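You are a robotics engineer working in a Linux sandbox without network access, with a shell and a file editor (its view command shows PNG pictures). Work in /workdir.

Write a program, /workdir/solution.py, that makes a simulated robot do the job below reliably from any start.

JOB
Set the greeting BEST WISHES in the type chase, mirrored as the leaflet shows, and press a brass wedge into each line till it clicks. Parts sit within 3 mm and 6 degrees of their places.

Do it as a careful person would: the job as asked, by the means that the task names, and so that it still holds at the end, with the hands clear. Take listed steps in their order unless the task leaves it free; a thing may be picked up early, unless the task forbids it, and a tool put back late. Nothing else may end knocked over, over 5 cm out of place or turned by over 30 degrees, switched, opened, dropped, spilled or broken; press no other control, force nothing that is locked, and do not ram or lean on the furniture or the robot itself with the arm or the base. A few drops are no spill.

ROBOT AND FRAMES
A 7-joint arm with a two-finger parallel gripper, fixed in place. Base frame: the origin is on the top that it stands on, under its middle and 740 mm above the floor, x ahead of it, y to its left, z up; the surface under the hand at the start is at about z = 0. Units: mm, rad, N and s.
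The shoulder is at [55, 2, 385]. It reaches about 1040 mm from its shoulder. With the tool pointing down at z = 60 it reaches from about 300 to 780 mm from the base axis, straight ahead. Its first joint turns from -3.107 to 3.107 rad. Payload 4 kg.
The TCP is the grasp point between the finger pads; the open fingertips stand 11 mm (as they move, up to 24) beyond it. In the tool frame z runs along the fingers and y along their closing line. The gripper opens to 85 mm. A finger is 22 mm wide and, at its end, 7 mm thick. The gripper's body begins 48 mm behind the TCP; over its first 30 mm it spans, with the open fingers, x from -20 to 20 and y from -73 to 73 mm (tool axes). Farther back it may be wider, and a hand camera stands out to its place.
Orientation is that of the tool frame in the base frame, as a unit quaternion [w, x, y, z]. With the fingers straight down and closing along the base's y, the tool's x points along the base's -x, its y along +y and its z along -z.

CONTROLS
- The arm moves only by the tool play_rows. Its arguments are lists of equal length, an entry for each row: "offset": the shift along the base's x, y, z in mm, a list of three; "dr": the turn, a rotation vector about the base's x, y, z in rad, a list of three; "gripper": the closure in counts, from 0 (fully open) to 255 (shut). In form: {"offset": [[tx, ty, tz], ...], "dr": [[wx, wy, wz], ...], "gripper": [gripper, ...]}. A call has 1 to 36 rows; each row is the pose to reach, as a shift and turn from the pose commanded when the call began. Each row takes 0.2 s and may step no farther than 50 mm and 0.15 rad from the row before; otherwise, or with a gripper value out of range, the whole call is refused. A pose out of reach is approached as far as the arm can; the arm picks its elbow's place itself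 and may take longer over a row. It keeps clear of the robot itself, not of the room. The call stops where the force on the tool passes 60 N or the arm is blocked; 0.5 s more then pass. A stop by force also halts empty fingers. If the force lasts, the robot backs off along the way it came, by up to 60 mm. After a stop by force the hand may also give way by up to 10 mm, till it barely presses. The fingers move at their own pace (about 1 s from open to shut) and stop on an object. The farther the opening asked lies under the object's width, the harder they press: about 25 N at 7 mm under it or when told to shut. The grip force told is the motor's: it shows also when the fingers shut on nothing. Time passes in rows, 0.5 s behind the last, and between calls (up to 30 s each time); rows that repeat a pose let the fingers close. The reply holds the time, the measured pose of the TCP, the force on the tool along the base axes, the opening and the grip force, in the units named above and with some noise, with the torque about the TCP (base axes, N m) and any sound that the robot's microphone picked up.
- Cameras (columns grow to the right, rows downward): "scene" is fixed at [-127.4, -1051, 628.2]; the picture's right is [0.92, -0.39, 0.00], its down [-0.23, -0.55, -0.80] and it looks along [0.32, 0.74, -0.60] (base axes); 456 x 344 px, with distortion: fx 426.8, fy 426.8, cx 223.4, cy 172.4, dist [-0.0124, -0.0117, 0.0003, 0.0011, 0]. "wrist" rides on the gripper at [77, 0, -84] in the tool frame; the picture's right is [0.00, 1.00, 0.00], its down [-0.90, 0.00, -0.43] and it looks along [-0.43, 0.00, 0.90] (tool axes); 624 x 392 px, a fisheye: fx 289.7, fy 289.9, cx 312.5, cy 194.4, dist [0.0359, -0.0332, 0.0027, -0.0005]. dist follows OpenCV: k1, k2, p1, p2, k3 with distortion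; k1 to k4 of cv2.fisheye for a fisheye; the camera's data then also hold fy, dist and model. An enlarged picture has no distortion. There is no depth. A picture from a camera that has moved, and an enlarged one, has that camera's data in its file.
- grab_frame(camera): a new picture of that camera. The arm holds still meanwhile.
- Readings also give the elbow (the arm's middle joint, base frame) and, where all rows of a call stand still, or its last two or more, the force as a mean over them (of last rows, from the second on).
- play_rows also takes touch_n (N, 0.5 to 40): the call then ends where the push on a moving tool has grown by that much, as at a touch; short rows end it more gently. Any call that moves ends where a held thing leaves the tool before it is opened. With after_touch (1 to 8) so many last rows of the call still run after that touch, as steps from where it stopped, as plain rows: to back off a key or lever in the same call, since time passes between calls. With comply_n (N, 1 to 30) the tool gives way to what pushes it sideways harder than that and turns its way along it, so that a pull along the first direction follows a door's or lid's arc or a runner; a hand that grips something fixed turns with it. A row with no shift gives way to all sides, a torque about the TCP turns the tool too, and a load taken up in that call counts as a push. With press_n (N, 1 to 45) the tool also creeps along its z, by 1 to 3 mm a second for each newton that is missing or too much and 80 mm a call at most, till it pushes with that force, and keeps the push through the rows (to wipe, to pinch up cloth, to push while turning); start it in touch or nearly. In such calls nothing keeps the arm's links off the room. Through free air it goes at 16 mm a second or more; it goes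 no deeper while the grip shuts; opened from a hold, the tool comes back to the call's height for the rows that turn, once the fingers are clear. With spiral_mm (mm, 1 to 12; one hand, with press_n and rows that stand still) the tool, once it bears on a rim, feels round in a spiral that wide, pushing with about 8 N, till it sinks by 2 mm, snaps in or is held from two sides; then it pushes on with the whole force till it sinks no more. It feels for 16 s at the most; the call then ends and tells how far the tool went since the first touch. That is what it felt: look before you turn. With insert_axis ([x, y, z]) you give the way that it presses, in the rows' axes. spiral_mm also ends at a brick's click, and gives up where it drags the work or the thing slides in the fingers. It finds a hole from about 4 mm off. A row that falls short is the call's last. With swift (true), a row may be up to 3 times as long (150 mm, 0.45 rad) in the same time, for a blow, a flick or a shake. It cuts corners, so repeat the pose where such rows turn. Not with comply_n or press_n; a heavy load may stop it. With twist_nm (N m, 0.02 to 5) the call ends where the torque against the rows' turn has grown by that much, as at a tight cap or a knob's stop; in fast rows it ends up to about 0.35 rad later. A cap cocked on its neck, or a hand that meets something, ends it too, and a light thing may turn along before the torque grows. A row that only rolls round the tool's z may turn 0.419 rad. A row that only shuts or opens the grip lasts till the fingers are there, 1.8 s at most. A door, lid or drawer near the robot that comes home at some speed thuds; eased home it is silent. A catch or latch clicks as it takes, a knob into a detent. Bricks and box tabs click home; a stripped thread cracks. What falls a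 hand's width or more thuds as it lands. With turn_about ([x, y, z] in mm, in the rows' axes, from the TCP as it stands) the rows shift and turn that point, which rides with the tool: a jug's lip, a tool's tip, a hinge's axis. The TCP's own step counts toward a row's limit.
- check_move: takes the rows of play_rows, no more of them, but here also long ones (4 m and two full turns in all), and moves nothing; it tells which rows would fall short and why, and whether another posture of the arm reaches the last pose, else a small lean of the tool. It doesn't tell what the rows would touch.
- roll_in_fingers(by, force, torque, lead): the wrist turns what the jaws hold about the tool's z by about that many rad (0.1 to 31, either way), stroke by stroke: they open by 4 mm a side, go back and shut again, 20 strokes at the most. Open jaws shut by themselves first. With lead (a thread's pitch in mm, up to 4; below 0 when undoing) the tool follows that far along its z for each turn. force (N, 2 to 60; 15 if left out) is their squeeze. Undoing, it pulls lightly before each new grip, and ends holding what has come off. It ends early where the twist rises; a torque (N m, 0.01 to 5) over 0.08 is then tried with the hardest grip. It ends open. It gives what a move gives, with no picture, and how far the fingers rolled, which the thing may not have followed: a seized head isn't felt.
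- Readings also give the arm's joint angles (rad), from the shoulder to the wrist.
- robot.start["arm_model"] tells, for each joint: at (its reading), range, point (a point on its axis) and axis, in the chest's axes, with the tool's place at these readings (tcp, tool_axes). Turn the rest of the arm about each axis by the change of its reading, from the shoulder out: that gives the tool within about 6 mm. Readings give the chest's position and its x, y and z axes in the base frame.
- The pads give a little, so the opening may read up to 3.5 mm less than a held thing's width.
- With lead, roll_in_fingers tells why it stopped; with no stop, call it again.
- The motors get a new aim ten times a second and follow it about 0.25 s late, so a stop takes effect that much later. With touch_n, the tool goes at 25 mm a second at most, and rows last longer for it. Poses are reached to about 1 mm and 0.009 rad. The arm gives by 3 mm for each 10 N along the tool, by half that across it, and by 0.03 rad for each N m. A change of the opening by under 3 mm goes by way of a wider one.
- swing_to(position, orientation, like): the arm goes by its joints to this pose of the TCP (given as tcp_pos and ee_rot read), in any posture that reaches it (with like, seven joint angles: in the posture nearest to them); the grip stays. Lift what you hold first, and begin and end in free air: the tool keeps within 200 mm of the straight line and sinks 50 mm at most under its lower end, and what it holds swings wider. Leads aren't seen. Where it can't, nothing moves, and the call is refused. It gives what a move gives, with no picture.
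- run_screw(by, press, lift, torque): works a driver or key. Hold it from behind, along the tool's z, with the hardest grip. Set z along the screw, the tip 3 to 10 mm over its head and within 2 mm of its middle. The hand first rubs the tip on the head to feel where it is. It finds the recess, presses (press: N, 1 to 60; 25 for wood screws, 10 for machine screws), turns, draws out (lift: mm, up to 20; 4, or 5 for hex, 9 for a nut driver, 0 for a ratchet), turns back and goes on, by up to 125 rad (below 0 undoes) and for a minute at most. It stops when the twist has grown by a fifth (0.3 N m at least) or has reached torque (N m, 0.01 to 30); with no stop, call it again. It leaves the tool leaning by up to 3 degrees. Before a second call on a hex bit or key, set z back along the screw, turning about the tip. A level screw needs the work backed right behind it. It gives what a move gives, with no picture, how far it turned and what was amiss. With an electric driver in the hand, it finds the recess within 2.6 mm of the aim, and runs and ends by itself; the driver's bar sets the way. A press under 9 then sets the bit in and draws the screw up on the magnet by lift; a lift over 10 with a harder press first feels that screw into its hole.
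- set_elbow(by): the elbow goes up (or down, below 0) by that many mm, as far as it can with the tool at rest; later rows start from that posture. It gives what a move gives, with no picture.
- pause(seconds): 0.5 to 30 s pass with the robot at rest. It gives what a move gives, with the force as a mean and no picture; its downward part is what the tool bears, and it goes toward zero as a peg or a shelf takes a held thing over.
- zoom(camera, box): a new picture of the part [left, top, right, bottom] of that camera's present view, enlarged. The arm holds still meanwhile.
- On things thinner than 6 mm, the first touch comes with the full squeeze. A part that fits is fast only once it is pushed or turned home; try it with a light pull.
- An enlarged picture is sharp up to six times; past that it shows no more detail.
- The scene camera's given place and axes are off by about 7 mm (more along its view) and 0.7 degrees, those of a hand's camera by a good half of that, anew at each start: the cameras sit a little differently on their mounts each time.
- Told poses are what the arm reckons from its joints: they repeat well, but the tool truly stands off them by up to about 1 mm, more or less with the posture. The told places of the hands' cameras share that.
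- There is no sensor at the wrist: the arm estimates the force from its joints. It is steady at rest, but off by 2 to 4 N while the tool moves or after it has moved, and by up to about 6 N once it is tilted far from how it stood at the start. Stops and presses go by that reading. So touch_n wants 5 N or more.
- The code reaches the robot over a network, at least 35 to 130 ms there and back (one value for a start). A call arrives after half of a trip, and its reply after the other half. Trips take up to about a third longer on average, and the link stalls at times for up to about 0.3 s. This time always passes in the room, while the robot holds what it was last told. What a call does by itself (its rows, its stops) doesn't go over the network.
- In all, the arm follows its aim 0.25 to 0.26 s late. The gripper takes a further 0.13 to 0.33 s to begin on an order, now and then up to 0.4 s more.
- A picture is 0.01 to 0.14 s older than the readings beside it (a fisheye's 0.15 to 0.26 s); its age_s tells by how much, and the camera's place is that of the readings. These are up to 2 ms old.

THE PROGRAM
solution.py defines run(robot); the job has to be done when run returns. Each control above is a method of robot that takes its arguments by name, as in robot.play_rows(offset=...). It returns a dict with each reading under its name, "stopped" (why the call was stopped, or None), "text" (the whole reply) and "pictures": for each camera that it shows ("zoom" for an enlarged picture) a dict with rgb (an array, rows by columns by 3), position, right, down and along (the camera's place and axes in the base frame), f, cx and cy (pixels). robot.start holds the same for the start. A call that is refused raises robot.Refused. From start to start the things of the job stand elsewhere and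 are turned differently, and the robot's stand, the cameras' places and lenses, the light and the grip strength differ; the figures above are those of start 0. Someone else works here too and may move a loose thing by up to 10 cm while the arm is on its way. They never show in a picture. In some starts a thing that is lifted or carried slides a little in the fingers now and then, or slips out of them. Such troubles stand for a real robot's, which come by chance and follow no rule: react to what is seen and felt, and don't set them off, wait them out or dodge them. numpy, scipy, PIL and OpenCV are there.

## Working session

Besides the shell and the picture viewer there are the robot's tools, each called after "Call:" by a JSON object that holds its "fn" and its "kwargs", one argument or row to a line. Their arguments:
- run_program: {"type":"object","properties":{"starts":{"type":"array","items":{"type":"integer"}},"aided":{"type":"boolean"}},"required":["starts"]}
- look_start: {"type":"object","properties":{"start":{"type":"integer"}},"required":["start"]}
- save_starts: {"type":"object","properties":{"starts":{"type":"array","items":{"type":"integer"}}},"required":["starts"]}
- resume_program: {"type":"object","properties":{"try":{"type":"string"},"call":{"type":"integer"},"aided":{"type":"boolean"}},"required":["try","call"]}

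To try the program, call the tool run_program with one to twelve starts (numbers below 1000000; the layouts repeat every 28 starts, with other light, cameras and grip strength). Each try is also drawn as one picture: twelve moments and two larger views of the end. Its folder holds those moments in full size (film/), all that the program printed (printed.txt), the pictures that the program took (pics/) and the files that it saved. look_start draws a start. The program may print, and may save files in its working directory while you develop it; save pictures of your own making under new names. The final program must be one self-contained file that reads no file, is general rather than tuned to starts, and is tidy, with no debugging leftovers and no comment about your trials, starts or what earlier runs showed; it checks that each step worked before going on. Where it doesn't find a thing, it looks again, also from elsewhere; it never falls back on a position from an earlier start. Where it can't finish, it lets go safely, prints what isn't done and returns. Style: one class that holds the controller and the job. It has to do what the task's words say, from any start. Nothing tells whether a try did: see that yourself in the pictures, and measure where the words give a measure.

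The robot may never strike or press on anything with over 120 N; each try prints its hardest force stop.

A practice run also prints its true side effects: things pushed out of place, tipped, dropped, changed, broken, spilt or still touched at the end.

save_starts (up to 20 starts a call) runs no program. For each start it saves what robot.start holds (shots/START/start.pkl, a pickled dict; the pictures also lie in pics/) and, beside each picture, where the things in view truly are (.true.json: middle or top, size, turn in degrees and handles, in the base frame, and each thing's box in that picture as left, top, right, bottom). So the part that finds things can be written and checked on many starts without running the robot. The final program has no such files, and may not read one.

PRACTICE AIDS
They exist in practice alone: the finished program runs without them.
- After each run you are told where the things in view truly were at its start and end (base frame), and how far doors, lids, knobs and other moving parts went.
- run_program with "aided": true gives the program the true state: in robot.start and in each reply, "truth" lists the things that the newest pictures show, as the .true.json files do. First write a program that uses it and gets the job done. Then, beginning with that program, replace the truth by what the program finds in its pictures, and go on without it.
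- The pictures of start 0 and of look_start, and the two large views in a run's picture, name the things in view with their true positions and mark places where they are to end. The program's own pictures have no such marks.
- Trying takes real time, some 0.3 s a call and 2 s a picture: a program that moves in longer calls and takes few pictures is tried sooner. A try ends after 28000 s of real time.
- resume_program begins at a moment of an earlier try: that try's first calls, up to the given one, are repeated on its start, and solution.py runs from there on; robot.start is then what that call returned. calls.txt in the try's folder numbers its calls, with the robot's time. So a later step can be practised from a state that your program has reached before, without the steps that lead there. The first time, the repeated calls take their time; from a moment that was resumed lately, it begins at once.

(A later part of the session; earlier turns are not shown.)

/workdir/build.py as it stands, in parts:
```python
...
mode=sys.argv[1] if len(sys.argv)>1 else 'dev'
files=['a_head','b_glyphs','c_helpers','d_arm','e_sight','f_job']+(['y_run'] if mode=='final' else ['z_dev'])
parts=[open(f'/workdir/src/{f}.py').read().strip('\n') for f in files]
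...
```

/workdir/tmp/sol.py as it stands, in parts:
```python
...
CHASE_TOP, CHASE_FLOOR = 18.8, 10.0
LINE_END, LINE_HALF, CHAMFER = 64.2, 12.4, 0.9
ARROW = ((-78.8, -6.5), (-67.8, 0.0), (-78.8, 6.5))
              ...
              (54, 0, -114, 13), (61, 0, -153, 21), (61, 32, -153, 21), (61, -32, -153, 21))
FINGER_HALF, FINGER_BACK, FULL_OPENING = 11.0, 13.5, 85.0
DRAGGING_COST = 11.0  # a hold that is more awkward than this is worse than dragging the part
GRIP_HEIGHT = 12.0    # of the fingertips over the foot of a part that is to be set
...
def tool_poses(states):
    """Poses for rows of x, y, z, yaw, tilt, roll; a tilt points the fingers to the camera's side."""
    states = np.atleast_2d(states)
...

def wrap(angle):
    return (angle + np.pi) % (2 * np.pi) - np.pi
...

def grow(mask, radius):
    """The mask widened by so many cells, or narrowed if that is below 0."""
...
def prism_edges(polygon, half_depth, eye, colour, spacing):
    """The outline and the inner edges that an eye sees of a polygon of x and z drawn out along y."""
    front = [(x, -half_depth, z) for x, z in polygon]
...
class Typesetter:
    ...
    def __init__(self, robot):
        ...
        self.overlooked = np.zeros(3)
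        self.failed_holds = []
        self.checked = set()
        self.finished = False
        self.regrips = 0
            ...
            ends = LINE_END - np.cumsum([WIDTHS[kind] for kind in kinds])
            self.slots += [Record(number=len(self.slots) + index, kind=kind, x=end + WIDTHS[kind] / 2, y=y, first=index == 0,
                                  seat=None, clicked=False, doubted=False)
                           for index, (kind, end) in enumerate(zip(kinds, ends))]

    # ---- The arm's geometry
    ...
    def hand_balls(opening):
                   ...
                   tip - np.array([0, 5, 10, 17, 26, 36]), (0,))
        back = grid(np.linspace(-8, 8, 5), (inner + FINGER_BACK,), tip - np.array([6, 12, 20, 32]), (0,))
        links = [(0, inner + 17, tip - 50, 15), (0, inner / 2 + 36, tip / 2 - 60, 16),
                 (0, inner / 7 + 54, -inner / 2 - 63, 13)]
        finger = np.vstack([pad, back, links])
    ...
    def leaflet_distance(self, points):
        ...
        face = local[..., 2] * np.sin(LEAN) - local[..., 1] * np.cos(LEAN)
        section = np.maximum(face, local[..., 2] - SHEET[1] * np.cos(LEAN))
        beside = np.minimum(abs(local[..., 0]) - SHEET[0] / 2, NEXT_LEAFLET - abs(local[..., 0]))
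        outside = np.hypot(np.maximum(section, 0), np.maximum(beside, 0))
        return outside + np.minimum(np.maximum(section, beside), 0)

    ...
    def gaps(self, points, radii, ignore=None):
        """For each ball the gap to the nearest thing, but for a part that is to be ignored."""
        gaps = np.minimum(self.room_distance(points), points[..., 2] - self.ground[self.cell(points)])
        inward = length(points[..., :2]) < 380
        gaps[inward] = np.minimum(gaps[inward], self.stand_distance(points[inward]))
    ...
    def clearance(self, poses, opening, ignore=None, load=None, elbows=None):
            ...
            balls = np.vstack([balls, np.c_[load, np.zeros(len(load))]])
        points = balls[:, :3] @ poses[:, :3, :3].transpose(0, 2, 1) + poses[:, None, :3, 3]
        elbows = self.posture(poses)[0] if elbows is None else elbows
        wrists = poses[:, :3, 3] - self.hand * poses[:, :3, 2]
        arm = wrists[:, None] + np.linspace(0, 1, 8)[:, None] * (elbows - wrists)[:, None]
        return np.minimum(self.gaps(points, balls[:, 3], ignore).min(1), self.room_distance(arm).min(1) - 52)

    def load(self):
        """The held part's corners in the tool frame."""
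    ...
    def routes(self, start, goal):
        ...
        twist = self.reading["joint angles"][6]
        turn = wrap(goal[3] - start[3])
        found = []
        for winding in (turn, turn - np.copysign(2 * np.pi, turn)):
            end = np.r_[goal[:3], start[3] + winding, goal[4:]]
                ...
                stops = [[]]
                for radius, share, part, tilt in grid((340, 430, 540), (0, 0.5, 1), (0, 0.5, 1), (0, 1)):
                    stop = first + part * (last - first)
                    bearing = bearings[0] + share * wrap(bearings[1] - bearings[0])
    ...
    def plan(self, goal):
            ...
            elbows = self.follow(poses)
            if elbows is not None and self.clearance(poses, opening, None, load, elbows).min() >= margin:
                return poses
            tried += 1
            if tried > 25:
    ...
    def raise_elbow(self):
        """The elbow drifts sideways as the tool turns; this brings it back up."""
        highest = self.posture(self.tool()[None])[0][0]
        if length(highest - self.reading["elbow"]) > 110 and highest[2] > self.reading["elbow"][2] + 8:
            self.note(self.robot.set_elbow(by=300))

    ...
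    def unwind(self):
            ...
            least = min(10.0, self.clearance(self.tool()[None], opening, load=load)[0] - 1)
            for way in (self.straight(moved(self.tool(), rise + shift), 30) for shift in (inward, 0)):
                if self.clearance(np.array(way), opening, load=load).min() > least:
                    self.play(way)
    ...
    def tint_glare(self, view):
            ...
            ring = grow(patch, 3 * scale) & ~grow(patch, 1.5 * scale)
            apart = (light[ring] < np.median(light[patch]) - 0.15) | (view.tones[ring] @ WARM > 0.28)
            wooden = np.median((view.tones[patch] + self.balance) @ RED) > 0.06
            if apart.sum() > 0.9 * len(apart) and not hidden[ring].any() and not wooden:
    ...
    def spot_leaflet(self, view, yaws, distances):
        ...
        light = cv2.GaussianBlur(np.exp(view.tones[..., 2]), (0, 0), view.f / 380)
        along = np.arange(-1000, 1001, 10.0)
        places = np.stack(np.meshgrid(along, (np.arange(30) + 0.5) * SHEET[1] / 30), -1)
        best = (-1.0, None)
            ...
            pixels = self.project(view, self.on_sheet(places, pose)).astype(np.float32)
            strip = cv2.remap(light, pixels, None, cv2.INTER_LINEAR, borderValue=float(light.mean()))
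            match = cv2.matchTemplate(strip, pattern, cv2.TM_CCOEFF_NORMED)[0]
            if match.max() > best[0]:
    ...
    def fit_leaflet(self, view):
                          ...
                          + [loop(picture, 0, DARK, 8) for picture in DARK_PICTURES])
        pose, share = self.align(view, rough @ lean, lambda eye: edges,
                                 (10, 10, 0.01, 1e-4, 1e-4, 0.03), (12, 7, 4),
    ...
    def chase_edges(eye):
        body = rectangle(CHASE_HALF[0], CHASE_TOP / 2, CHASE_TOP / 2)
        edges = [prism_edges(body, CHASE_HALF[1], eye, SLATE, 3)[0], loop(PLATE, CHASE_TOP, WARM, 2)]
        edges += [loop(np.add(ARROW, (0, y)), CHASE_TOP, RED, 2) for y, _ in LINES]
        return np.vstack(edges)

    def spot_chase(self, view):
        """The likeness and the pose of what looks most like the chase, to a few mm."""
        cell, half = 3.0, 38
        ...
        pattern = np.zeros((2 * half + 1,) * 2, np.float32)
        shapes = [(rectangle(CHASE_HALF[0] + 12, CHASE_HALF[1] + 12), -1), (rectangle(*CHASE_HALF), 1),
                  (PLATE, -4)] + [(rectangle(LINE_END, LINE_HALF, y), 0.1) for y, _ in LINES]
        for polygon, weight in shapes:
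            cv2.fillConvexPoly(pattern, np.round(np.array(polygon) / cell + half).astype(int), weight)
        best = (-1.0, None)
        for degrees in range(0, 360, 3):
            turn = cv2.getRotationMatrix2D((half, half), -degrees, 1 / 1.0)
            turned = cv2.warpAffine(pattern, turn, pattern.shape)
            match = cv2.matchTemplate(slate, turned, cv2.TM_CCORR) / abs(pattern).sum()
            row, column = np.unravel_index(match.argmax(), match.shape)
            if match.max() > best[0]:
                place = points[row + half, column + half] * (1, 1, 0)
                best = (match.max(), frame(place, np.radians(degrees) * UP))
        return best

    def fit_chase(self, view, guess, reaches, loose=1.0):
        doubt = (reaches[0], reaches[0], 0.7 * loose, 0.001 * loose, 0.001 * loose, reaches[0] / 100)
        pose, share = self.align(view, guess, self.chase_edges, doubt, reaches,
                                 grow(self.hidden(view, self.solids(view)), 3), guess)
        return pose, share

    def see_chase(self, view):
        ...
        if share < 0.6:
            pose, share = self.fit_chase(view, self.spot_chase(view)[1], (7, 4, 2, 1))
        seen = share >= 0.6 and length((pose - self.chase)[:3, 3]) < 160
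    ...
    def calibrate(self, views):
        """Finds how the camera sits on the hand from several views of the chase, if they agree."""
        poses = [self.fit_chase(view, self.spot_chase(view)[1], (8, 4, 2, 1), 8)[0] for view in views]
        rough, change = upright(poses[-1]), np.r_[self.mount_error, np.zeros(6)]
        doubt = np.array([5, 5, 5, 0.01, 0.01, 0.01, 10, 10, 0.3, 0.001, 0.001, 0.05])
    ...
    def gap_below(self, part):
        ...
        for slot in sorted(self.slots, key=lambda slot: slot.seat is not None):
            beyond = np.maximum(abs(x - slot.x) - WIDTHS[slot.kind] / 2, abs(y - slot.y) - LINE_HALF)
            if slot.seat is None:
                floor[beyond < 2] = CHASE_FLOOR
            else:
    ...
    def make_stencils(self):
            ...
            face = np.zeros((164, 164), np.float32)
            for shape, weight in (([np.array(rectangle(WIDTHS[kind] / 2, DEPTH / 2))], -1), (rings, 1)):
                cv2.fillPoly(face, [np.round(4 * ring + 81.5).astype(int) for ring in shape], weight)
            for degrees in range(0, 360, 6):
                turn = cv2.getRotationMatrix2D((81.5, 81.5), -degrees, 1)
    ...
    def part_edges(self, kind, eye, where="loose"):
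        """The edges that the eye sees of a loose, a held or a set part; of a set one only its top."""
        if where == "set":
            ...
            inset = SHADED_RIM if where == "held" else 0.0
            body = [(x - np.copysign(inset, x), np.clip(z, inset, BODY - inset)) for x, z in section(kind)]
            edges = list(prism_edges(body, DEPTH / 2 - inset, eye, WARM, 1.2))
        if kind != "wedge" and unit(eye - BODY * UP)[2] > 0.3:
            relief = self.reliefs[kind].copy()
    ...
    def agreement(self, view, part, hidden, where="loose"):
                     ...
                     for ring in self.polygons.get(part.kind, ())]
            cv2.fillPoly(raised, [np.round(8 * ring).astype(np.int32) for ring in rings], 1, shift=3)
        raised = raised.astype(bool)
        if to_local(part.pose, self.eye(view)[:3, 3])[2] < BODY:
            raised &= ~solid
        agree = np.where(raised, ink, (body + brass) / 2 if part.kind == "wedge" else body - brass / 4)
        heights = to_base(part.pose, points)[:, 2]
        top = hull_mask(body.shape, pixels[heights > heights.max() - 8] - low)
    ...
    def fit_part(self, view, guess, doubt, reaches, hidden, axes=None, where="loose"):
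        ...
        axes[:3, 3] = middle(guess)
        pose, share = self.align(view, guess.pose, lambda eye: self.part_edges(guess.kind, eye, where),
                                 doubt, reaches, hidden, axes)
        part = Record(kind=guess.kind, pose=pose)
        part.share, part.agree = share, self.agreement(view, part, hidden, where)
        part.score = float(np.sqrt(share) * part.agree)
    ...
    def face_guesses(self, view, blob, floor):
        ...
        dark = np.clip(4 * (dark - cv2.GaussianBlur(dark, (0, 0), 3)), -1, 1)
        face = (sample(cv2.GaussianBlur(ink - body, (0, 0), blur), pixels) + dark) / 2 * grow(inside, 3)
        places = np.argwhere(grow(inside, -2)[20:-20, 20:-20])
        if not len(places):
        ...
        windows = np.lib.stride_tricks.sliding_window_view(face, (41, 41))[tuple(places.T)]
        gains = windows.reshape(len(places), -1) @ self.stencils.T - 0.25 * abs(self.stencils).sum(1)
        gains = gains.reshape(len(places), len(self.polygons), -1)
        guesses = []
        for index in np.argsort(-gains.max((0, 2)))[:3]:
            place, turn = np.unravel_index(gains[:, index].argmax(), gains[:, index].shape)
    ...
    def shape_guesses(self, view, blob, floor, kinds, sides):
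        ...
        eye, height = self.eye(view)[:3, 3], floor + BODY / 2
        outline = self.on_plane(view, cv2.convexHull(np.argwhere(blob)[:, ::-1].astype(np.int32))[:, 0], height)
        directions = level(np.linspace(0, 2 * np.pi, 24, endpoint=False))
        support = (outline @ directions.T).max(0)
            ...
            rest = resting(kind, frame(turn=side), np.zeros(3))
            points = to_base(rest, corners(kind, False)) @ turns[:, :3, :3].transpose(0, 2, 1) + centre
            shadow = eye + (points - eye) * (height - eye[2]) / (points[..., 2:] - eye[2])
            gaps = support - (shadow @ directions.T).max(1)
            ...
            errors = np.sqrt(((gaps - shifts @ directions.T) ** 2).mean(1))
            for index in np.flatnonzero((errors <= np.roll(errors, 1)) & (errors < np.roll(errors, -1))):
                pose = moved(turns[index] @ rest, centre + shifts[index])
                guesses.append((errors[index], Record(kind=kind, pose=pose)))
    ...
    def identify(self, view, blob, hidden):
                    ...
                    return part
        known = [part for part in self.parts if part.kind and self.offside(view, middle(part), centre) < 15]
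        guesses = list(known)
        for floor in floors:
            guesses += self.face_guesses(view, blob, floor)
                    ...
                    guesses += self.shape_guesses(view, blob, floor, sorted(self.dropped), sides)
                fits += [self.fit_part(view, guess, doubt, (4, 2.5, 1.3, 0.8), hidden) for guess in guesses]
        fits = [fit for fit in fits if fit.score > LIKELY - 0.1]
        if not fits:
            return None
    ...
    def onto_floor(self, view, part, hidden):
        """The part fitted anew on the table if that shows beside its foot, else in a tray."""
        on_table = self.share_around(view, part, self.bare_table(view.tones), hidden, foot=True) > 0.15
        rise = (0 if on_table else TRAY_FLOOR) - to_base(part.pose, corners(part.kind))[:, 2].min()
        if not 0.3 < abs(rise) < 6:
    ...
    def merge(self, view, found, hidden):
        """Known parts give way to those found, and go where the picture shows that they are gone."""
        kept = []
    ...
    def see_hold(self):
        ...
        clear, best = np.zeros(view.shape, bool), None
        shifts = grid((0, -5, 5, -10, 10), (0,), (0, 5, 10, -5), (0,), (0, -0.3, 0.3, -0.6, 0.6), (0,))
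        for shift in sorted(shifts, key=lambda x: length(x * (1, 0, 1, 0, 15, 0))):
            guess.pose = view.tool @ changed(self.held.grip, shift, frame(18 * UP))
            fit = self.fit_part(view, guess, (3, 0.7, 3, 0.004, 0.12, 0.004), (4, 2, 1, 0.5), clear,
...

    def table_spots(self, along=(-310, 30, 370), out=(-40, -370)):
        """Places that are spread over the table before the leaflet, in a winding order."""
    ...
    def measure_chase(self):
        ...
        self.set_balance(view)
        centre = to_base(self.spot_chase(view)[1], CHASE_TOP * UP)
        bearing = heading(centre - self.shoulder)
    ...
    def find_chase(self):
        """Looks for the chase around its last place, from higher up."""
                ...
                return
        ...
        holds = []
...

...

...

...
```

```bash
cd /workdir; python3 build.py dev tmp/sol_old.py; cat > tmp/e36.py <<'E'
from ed import *
def S(f,*pairs):
    for a,b in zip(pairs[::2],pairs[1::2]): sub(f,a,b)
S('c_helpers',
'''"""Poses for rows of x, y, z, yaw, tilt, roll; a tilt points the fingers to the camera's side."""''',
'''"""Poses for rows of x, y, z, yaw, tilt and roll; a tilt points to the camera's side."""''',
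'''"""The outline and the inner edges that an eye sees of a polygon of x and z drawn out along y."""''',
'''"""The outline and the inner edges that an eye sees of a prism along y."""''',
'''def wrap(angle):''','''def shifted(poses, shift):
    """Several poses, all shifted along the base axes."""
    return poses + np.outer(np.r_[shift, 0], (0, 0, 0, 1))


def turned(poses, vectors):
    """For each of the poses, the vectors that are given in its axes."""
    return vectors @ poses[:, :3, :3].transpose(0, 2, 1)


def wrap(angle):''',
'''def grow(mask, radius):''','''def fill(image, polygons, value=1):
    """Paints polygons of (column, row) places into the image; one within another is a hole."""
    polygons = [np.round(8 * np.asarray(polygon)).astype(np.int32) for polygon in polygons]
    cv2.fillPoly(image, polygons, value, shift=3)


def grow(mask, radius):''')
S('d_arm',
'''            self.slots += [Record(number=len(self.slots) + index, kind=kind, x=end + WIDTHS[kind] / 2, y=y, first=index == 0,
                                  seat=None, clicked=False, doubted=False)
                           for index, (kind, end) in enumerate(zip(kinds, ends))]
''','''            for kind, end in zip(kinds, ends):
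                self.slots.append(Record(number=len(self.slots), kind=kind, first=end == ends[0],
                                         x=end + WIDTHS[kind] / 2, y=y,
                                         seat=None, clicked=False, doubted=False))
''',
'''        back = grid(np.linspace(-8, 8, 5), (inner + FINGER_BACK,), tip - np.array([6, 12, 20, 32]), (0,))
''','''        back = grid(np.linspace(-8, 8, 5), (inner + FINGER_BACK,),
                    tip - np.array([6, 12, 20, 32]), (0,))
''',
'''        gaps = np.minimum(self.room_distance(points), points[..., 2] - self.ground[self.cell(points)])
''','''        heights = points[..., 2] - self.ground[self.cell(points)]
        gaps = np.minimum(self.room_distance(points), heights)
''',
'''        points = balls[:, :3] @ poses[:, :3, :3].transpose(0, 2, 1) + poses[:, None, :3, 3]
''','''        points = turned(poses, balls[:, :3]) + poses[:, None, :3, 3]
''',
'''        return np.minimum(self.gaps(points, balls[:, 3], ignore).min(1), self.room_distance(arm).min(1) - 52)
''','''        return np.minimum(self.gaps(points, balls[:, 3], ignore).min(1),
                          self.room_distance(arm).min(1) - ARM_RADIUS)
''',
'''                for radius, share, part, tilt in grid((340, 430, 540), (0, 0.5, 1), (0, 0.5, 1), (0, 1)):
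''','''                for radius, share, part, tilt in detours:
''',
'''        turn = wrap(goal[3] - start[3])
''','''        turn = wrap(goal[3] - start[3])
        detours = grid((340, 430, 540), (0, 0.5, 1), (0, 0.5, 1), (0, 1))
''',
'''            if elbows is not None and self.clearance(poses, opening, None, load, elbows).min() >= margin:
                return poses
''','''            if elbows is not None:
                if self.clearance(poses, opening, None, load, elbows).min() >= margin:
                    return poses
''',
'''        highest = self.posture(self.tool()[None])[0][0]
        if length(highest - self.reading["elbow"]) > 110 and highest[2] > self.reading["elbow"][2] + 8:
''','''        drift = self.posture(self.tool()[None])[0][0] - self.reading["elbow"]
        if length(drift) > 110 and drift[2] > 8:
''',
'''            for way in (self.straight(moved(self.tool(), rise + shift), 30) for shift in (inward, 0)):
''','''            for shift in (inward, 0):
                way = self.straight(moved(self.tool(), rise + shift), 30)
''')
S('a_head','''FINGER_HALF, FINGER_BACK, FULL_OPENING = 11.0, 13.5, 85.0
''','''FINGER_HALF, FINGER_BACK, FULL_OPENING, ARM_RADIUS = 11.0, 13.5, 85.0, 52.0
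''',
'''LINE_END, LINE_HALF, CHAMFER = 64.2, 12.4, 0.9''','''LINE_END, LINE_HALF = 64.2, 12.4''')
S('e_sight',
'''            apart = (light[ring] < np.median(light[patch]) - 0.15) | (view.tones[ring] @ WARM > 0.28)
''','''            darker = light[ring] < np.median(light[patch]) - 0.15
            apart = darker | (view.tones[ring] @ WARM > 0.28)
''',
'''            strip = cv2.remap(light, pixels, None, cv2.INTER_LINEAR, borderValue=float(light.mean()))
''','''            strip = cv2.remap(light, pixels, None, cv2.INTER_LINEAR, borderValue=backdrop)
''',
'''        along = np.arange(-1000, 1001, 10.0)
''','''        along, backdrop = np.arange(-1000, 1001, 10.0), float(light.mean())
''',
'''        edges = [prism_edges(body, CHASE_HALF[1], eye, SLATE, 3)[0], loop(PLATE, CHASE_TOP, WARM, 2)]
''','''        edges = [prism_edges(body, CHASE_HALF[1], eye, SLATE, 3)[0],
                 loop(PLATE, CHASE_TOP, WARM, 2)]
''',
'''        shapes = [(rectangle(CHASE_HALF[0] + 12, CHASE_HALF[1] + 12), -1), (rectangle(*CHASE_HALF), 1),
                  (PLATE, -4)] + [(rectangle(LINE_END, LINE_HALF, y), 0.1) for y, _ in LINES]
        for polygon, weight in shapes:
            cv2.fillConvexPoly(pattern, np.round(np.array(polygon) / cell + half).astype(int), weight)
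''','''        shapes = [(rectangle(*np.add(CHASE_HALF, 12)), -1), (rectangle(*CHASE_HALF), 1),
                  (PLATE, -4)] + [(rectangle(LINE_END, LINE_HALF, y), 0.1) for y, _ in LINES]
        for polygon, weight in shapes:
            fill(pattern, [np.round(np.array(polygon) / cell + half)], weight)
''',
'''            turn = cv2.getRotationMatrix2D((half, half), -degrees, 1 / 1.0)
            turned = cv2.warpAffine(pattern, turn, pattern.shape)
            match = cv2.matchTemplate(slate, turned, cv2.TM_CCORR) / abs(pattern).sum()
''','''            turn = cv2.getRotationMatrix2D((half, half), -degrees, 1)
            template = cv2.warpAffine(pattern, turn, pattern.shape)
            match = cv2.matchTemplate(slate, template, cv2.TM_CCORR) / abs(pattern).sum()
''',
'''        doubt = (reaches[0], reaches[0], 0.7 * loose, 0.001 * loose, 0.001 * loose, reaches[0] / 100)
        pose, share = self.align(view, guess, self.chase_edges, doubt, reaches,
                                 grow(self.hidden(view, self.solids(view)), 3), guess)
        return pose, share
''','''        far = reaches[0]
        doubt = (far, far, 0.7 * loose, 0.001 * loose, 0.001 * loose, far / 100)
        hidden = grow(self.hidden(view, self.solids(view)), 3)
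        return self.align(view, guess, self.chase_edges, doubt, reaches, hidden, guess)
''',
'''        poses = [self.fit_chase(view, self.spot_chase(view)[1], (8, 4, 2, 1), 8)[0] for view in views]
''','''        poses = [self.fit_chase(view, self.spot_chase(view), (8, 4, 2, 1), 8)[0] for view in views]
''',
'''self.fit_chase(view, self.spot_chase(view)[1], (7, 4, 2, 1))''','''self.fit_chase(view, self.spot_chase(view), (7, 4, 2, 1))''',
'''"""The likeness and the pose of what looks most like the chase, to a few mm."""''','''"""The pose of what looks most like the chase, to a few mm."""''',
'''                best = (match.max(), frame(place, np.radians(degrees) * UP))
        return best
''','''                best = (match.max(), frame(place, np.radians(degrees) * UP))
        return best[1]
''',
'''            beyond = np.maximum(abs(x - slot.x) - WIDTHS[slot.kind] / 2, abs(y - slot.y) - LINE_HALF)
''','''            beyond = np.maximum(abs(x - slot.x) - WIDTHS[slot.kind] / 2,
                                abs(y - slot.y) - LINE_HALF)
''',
'''            for shape, weight in (([np.array(rectangle(WIDTHS[kind] / 2, DEPTH / 2))], -1), (rings, 1)):
                cv2.fillPoly(face, [np.round(4 * ring + 81.5).astype(int) for ring in shape], weight)
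''','''            top = np.array(rectangle(WIDTHS[kind] / 2, DEPTH / 2))
            for shape, weight in (([top], -1), (rings, 1)):
                fill(face, [np.round(4 * ring + 81.5) for ring in shape], weight)
''',
'''"""The edges that the eye sees of a loose, a held or a set part; of a set one only its top."""''',
'''"""The edges that the eye sees of a loose or a held part, or of a set part's top."""''',
'''            body = [(x - np.copysign(inset, x), np.clip(z, inset, BODY - inset)) for x, z in section(kind)]
''','''            body = [(x - np.copysign(inset, x), np.clip(z, inset, BODY - inset))
                    for x, z in section(kind)]
''',
'''            cv2.fillPoly(raised, [np.round(8 * ring).astype(np.int32) for ring in rings], 1, shift=3)
''','''            fill(raised, rings)
''',
'''        agree = np.where(raised, ink, (body + brass) / 2 if part.kind == "wedge" else body - brass / 4)
''','''        plain = (body + brass) / 2 if part.kind == "wedge" else body - brass / 4
        agree = np.where(raised, ink, plain)
''',
'''        pose, share = self.align(view, guess.pose, lambda eye: self.part_edges(guess.kind, eye, where),
                                 doubt, reaches, hidden, axes)
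''','''        pose, share = self.align(view, guess.pose,
                                 lambda eye: self.part_edges(guess.kind, eye, where),
                                 doubt, reaches, hidden, axes)
''',
'''        face = (sample(cv2.GaussianBlur(ink - body, (0, 0), blur), pixels) + dark) / 2 * grow(inside, 3)
''','''        inked = sample(cv2.GaussianBlur(ink - body, (0, 0), blur), pixels)
        face = (inked + dark) / 2 * grow(inside, 3)
''',
'''        gains = windows.reshape(len(places), -1) @ self.stencils.T - 0.25 * abs(self.stencils).sum(1)
        gains = gains.reshape(len(places), len(self.polygons), -1)
''','''        gains = windows.reshape(len(places), -1) @ self.stencils.T
        gains -= 0.25 * abs(self.stencils).sum(1)
        gains = gains.reshape(len(places), len(self.polygons), -1)
''',
'''        outline = self.on_plane(view, cv2.convexHull(np.argwhere(blob)[:, ::-1].astype(np.int32))[:, 0], height)
''','''        hull = cv2.convexHull(np.argwhere(blob)[:, ::-1].astype(np.int32))[:, 0]
        outline = self.on_plane(view, hull, height)
''',
'''            points = to_base(rest, corners(kind, False)) @ turns[:, :3, :3].transpose(0, 2, 1) + centre
''','''            points = turned(turns, to_base(rest, corners(kind, False))) + centre
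''',
'''            for index in np.flatnonzero((errors <= np.roll(errors, 1)) & (errors < np.roll(errors, -1))):
''','''            least = (errors <= np.roll(errors, 1)) & (errors < np.roll(errors, -1))
            for index in np.flatnonzero(least):
''',
'''        known = [part for part in self.parts if part.kind and self.offside(view, middle(part), centre) < 15]
''','''        known = [part for part in self.parts
                 if part.kind and self.offside(view, middle(part), centre) < 15]
''',
'''                fits += [self.fit_part(view, guess, doubt, (4, 2.5, 1.3, 0.8), hidden) for guess in guesses]
''','''                fits += [self.fit_part(view, guess, doubt, (4, 2.5, 1.3, 0.8), hidden)
                         for guess in guesses]
''',
'''        on_table = self.share_around(view, part, self.bare_table(view.tones), hidden, foot=True) > 0.15
''','''        table = self.bare_table(view.tones)
        on_table = self.share_around(view, part, table, hidden, foot=True) > 0.15
''',
'''"""Known parts give way to those found, and go where the picture shows that they are gone."""''',
'''"""Known parts give way to those found, and go if the picture shows that they are gone."""''',
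'''        shifts = grid((0, -5, 5, -10, 10), (0,), (0, 5, 10, -5), (0,), (0, -0.3, 0.3, -0.6, 0.6), (0,))
''','''        shifts = grid((0, -5, 5, -10, 10), (0,), (0, 5, 10, -5),
                      (0,), (0, -0.3, 0.3, -0.6, 0.6), (0,))
''')
S('f_job',
'''self.spot_chase(view)[1], CHASE_TOP * UP)''','''self.spot_chase(view), CHASE_TOP * UP)''',
'''        for distance, radius in ((330, 200), (450, 280)):
            if self.see_chase(self.look(self.chase[:3, 3], distance, radius,
                                        self.random.uniform(-np.pi, np.pi) if distance > 400 else None)):
''','''        for how in ((330, 200), (450, 280, self.any_yaw())):
            if self.see_chase(self.look(self.chase[:3, 3], *how)):
''',
'''    def table_spots(''','''    def any_yaw(self):
        return self.random.uniform(-np.pi, np.pi)

    def table_spots(''',
'''        looks += [(spot, 370, 210, None) for spot in self.table_spots((-410, -140, 140, 410), (-470, -220, 30))]
        looks += [(place, 230, 70, self.random.uniform(-np.pi, np.pi)) for place in doubtful]
''','''        looks += [(spot, 370, 210, None)
                  for spot in self.table_spots((-410, -140, 140, 410), (-470, -220, 30))]
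        looks += [(place, 230, 70, self.any_yaw()) for place in doubtful]
''',
'''330, 150, self.random.uniform(-np.pi, np.pi))''','''330, 150, self.any_yaw())''',
'''"""Holds from which a standing part goes straight into the slot, the fingers to the free side."""''',
'''"""Holds that take a standing part straight to its slot, the fingers clear of the type."""''',
'''        holds = []
        for axis, sign, tilt in itertools.product((0, 1), (1, -1), np.radians(np.arange(-40, 61, 10))):
''','''        holds, tilts = [], np.radians(np.arange(-40, 61, 10))
        for axis, sign, tilt in itertools.product((0, 1), (1, -1), tilts):
''',
'''            cost = 4 + max(tilt, -2 * tilt) + 3 * abs(across[2]) + 20 * (sides[0] > 0) + 20 * (sides[0] > 4)
''','''            further_turns = int(sides[0] > 0) + int(sides[0] > 4)
            cost = 4 + max(tilt, -2 * tilt) + 3 * abs(across[2]) + 20 * further_turns
''',
'''                    best = Record(pose=hold.pose, grip=hold.grip.copy(), width=hold.width, cost=cost,
                                  opening=hold.spread + play, hover=way[-1], part=part, pull=None)
''','''                    best = Record(pose=hold.pose, grip=hold.grip.copy(), width=hold.width,
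                                  opening=hold.spread + play, hover=way[-1], part=part, pull=None,
                                  cost=cost)
''',
'''        gaps = [self.gaps(body + np.linspace(0.2, 1, 12)[:, None, None] * pull, 0, part).min() for pull in pulls]
''','''        shares = np.linspace(0.2, 1, 12)[:, None, None]
        gaps = [self.gaps(body + shares * pull, 0, part).min() for pull in pulls]
''',
'''        tips = grid((-FINGER_HALF, FINGER_HALF), (-7, 7), (fingertip(0),)) @ poses[:, :3, :3].transpose(0, 2, 1)
''','''        tips = turned(poses, grid((-FINGER_HALF, FINGER_HALF), (-7, 7), (fingertip(0),)))
''',
'''            ends = poses + np.outer(np.r_[pull, 0], (0, 0, 0, 1))
''','''            ends = shifted(poses, pull)
''',
'''                best = within[np.argmin(costs[within] + np.where(gaps > 0, np.maximum(10 - gaps, 0) / 3, np.inf))]
''','''                tightness = np.where(gaps > 0, np.maximum(10 - gaps, 0) / 3, np.inf)
                best = within[np.argmin(costs[within] + tightness)]
''',
'''        self.play([moved(self.tool(), 8 * UP), *self.straight(self.tool() @ frame(-HOVER * UP), 25)])
''','''        away = self.straight(self.tool() @ frame(-HOVER * UP), 25)
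        self.play([moved(self.tool(), 8 * UP), *away])
''',
'''"""Takes the hand up to the carrying height: straight up if there is room, else backwards."""''',
'''"""Takes the hand to the carrying height: straight up if there is room, else backwards."""''',
'''            back = -start[:3, 2]
            ways = [[moved(start, lift * UP), moved(start, height * UP + away * (back - back[2] * UP))]
                    for lift, away in ((12, 0), (5, HOVER), (2, 2 * HOVER))]
            rooms = [self.clearance(np.array(way[1:]), self.opening(), load=self.load())[0]
                     if np.isfinite(self.posture(np.array(way))[1]).all() else -np.inf for way in ways]
''','''            back = -start[:3, 2] * (1, 1, 0)
            ways = np.array([[moved(start, lift * UP), moved(start, height * UP + away * back)]
                             for lift, away in ((12, 0), (5, HOVER), (2, 2 * HOVER))])
            rooms = [self.clearance(way[1:], self.opening(), load=self.load())[0]
                     if np.isfinite(self.posture(way)[1]).all() else -np.inf for way in ways]
''',
'''                       for pose, low, high in self.low_boxes()] + [self.room_distance(spots) - 40], 0)
''','''                       for pose, low, high in self.low_boxes()], 0)
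        room = np.minimum(room, self.room_distance(spots) - 40)
''',
'''"""Poses for the held part at the first of the spots that suits the arm, standing if it can."""''',
'''"""Poses for the held part, standing if it can, at the first spot that suits the arm."""''',
'''            costs = self.posture(poses)[1] + self.posture(poses @ back)[1] + self.prospects(kind, places)
            lifted = poses + np.outer((0, 0, 6, 0), (0, 0, 0, 1))
            room = np.minimum(self.clearance(lifted, self.held.width + 16),
''','''            costs = self.posture(poses)[1] + self.posture(poses @ back)[1]
            costs += self.prospects(kind, places)
            room = np.minimum(self.clearance(shifted(poses, 6 * UP), self.held.width + 16),
''',
'''        lift = (CARRY_HEIGHT - 33) * UP
        index = self.travel(*[moved(place @ np.linalg.inv(self.held.grip), lift) for place in places])
        place = places[index]
''','''        hovers = shifted(places @ np.linalg.inv(self.held.grip), (CARRY_HEIGHT - 33) * UP)
        place = places[self.travel(*hovers)]
''',
'''        return np.array([seat @ frame((-back, 0, height)) @ np.linalg.inv(grip) for height in heights])
''','''        places = np.array([seat @ frame((-back, 0, height)) for height in heights])
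        return places @ np.linalg.inv(grip)
''',
'''            self.glide(self.over_slot(slot, self.held.grip, (0.3,), -0.9)[0], step=1, touch=9, rest=2)
''','''            snug = self.over_slot(slot, self.held.grip, (0.3,), -0.9)[0]
            self.glide(snug, step=1, touch=9, rest=2)
''',
'''"""Corrects later holds by a share of how far the held part sits off where it was meant to."""''',
'''"""Corrects later holds by a share of how far the held part sits off its aim."""''',
'''        hands = [seat @ tool_poses([-6, 0, BODY + fingertip(0), yaw, 0, 0])[0] for yaw in (0, np.pi)]
        hands.sort(key=lambda hand: self.posture(hand[None])[1][0])
        contact = hands[self.travel(*[moved(hand, 30 * UP) for hand in hands])]
''','''        hands = seat @ tool_poses([(-6, 0, BODY + fingertip(0), yaw, 0, 0) for yaw in (0, np.pi)])
        hands = hands[np.argsort(self.posture(hands)[1])]
        contact = hands[self.travel(*shifted(hands, 30 * UP))]
''',
'''                self.look(to_base(self.chase, (self.random.uniform(-1, 1) * y, y, CHASE_TOP)), 220, 60)
''','''                beside = (self.random.uniform(-1, 1) * y, y, CHASE_TOP)
                self.look(to_base(self.chase, beside), 220, 60)
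''',
'''        view = self.look(to_base(self.chase, (0, y, CHASE_TOP)), 220, 100)
        self.check_seats([slot for slot in self.slots if slot.y == y and slot.seat is not None], view)
''','''        """Makes sure that a line is complete and right before its wedge goes in."""
        slots = [slot for slot in self.slots if slot.y == y and slot.seat is not None]
        self.check_seats(slots, self.look(to_base(self.chase, (0, y, CHASE_TOP)), 220, 100))
''')
E
cd tmp; python3 e36.py; cd ..; awk 'length>100{print FILENAME":"FNR": "$0}' src/[a-fy]*.py; python3 build.py dev tmp/sol.py; python3 build.py final tmp/final.py; cat > tmp/unused.py <<'E'
import ast,re,sys,collections
src=open('/workdir/tmp/final.py').read(); t=ast.parse(src)
names=collections.Counter(); attrs=collections.Counter(); stores=collections.Counter()
for n in ast.walk(t):
    if isinstance(n,ast.Name) and isinstance(n.ctx,ast.Load): names[n.id]+=1
    if isinstance(n,ast.Attribute): (attrs if isinstance(n.ctx,ast.Load) else stores)[n.attr]+=1
for n in t.body:
    if isinstance(n,ast.FunctionDef) and not names[n.name]: print('unused fn',n.name)
    if isinstance(n,ast.Assign):
        for m in ast.walk(n.targets[0]):
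            if isinstance(m,ast.Name) and not names[m.id]: print('unused const',m.id)
    if isinstance(n,ast.ClassDef):
        for f in n.body:
            if isinstance(f,ast.FunctionDef):
                if not attrs[f.name]: print('unused method',f.name)
                if f.end_lineno-f.lineno>30: print('long',f.name,f.end_lineno-f.lineno)
for a in stores:
    if not attrs[a]: print('attr only stored',a)
top={m.id for n in t.body if isinstance(n,ast.Assign) for m in ast.walk(n.targets[0]) if isinstance(m,ast.Name)}|{n.name for n in t.body if isinstance(n,(ast.FunctionDef,ast.ClassDef))}
import builtins
for f in ast.walk(t):
    if isinstance(f,ast.FunctionDef):
        st={m.id for m in ast.walk(f) if isinstance(m,ast.Name) and isinstance(m.ctx,ast.Store)}|{a.arg for m in ast.walk(f) if isinstance(m,ast.arguments) for a in m.args+([m.vararg] if m.vararg else [])}|{m.name for m in ast.walk(f) if isinstance(m,(ast.FunctionDef,ast.ExceptHandler)) and m is not f and m.name}
        ld={m.id for m in ast.walk(f) if isinstance(m,ast.Name) and isinstance(m.ctx,ast.Load)}
        for v in st-ld-{'_','self'}: print('unused local',f.name,v)
        for v in st&top: print('shadow',f.name,v)
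        for v in ld-st-top-set(dir(builtins))-{'np','cv2','Rotation','Record','itertools','contextlib'}:
            if f.name!='misses': print('undefined',f.name,v)
E
python3 tmp/unused.py
```

```text
tmp/sol_old.py 2102 lines
tmp/sol.py 2152 lines
tmp/final.py 1981 lines
unused method __init__
long __init__ 55
long identify 32
long carrying_holds 31
unused fn run
shadow leaflet_distance section
unused local fit_leaflet eye
```

```bash
cd /workdir; cat > tmp/e37.py <<'E'
from ed import *
sub('d_arm','''        section = np.maximum(face, local[..., 2] - SHEET[1] * np.cos(LEAN))''','''        profile = np.maximum(face, local[..., 2] - SHEET[1] * np.cos(LEAN))''')
sub('d_arm','''        outside = np.hypot(np.maximum(section, 0), np.maximum(beside, 0))
        return outside + np.minimum(np.maximum(section, beside), 0)''','''        outside = np.hypot(np.maximum(profile, 0), np.maximum(beside, 0))
        return outside + np.minimum(np.maximum(profile, beside), 0)''')
sub('e_sight','lambda eye: edges,','lambda _: edges,')
E
cd tmp; python3 e37.py; cd ..; python3 build.py dev tmp/sol.py; cat > tmp/same.py <<'E'
import importlib,sys,copy,pickle,numpy as np,cv2
from rp import load,rgb
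import sol,sol_old
from builtins import print
def mk(mod,run):
    class R:
        Refused=KeyError
        start=pickle.load(open('/workdir/runs/'+run+'/start.pkl','rb'))
    return mod.Typesetter(R)
def res(mod,run,L):
    T=mk(mod,run); out=[np.array([(s.number,s.x,s.y,s.first) for s in T.slots],float),T.stencils[::37]]
    for i,e in enumerate(L):
        if e['state']['chase'] is None or not (i%9==0 or e['by'][-1] in('confirm','fetch') and i%2==0 or 'put_down' in e['by']): continue
        for k,v in copy.deepcopy(e['state']).items(): setattr(T,k,v)
        T.plain=cv2.imdecode(e['maps'],0).astype(np.float32)-1; T.reading=e['reading']; T.survey_map()
        v=T.view_of({**e['picture'],'rgb':rgb(e)})
        if 'see_hold' in e['by']:
            if 'put_down' in e['by']: out.append(T.choose_landing(T.free_spots()))
            continue
        if i%18==0: out.append(T.spot_chase(v) if mod is sol else T.spot_chase(v)[1])
        T.observe(v); out.append(np.array([p.pose for p in T.parts]))
        if e['by'][-1] in('confirm','fetch'):
            slot=[s for s in T.slots if s.seat is None][0]
            for p in [p for p in T.parts if p.kind==slot.kind][:1]:
                h=T.choose_hold(p,slot); out.append(h.pose); d=T.dragging_hold(p); out.append(d.pose if d else np.zeros(1))
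                out.append(T.plan(sol.moved(h.hover,(30,20,80))))
    return out
for run in ('021_start12','021_start6'):
    _,L=load(run); a,b=res(sol,run,L),res(sol_old,run,L)
    d=[0 if x is None and y is None else np.abs(x-y).max() if x.shape==y.shape else 99 for x,y in zip(a,b)]
    print(run,len(a),len(b),max(d),sum(x>1e-6 for x in d))
E
cd tmp; time python3 same.py
```

```text
tmp/sol.py 2152 lines
021_start12 42 42 0.0 0
021_start6 64 64 0.0 0
real	1m21.828s
user	2m10.959s
sys	0m1.280s
```

```bash
cd /workdir; python3 build.py dev
```

```text
/workdir/solution.py 2152 lines
```

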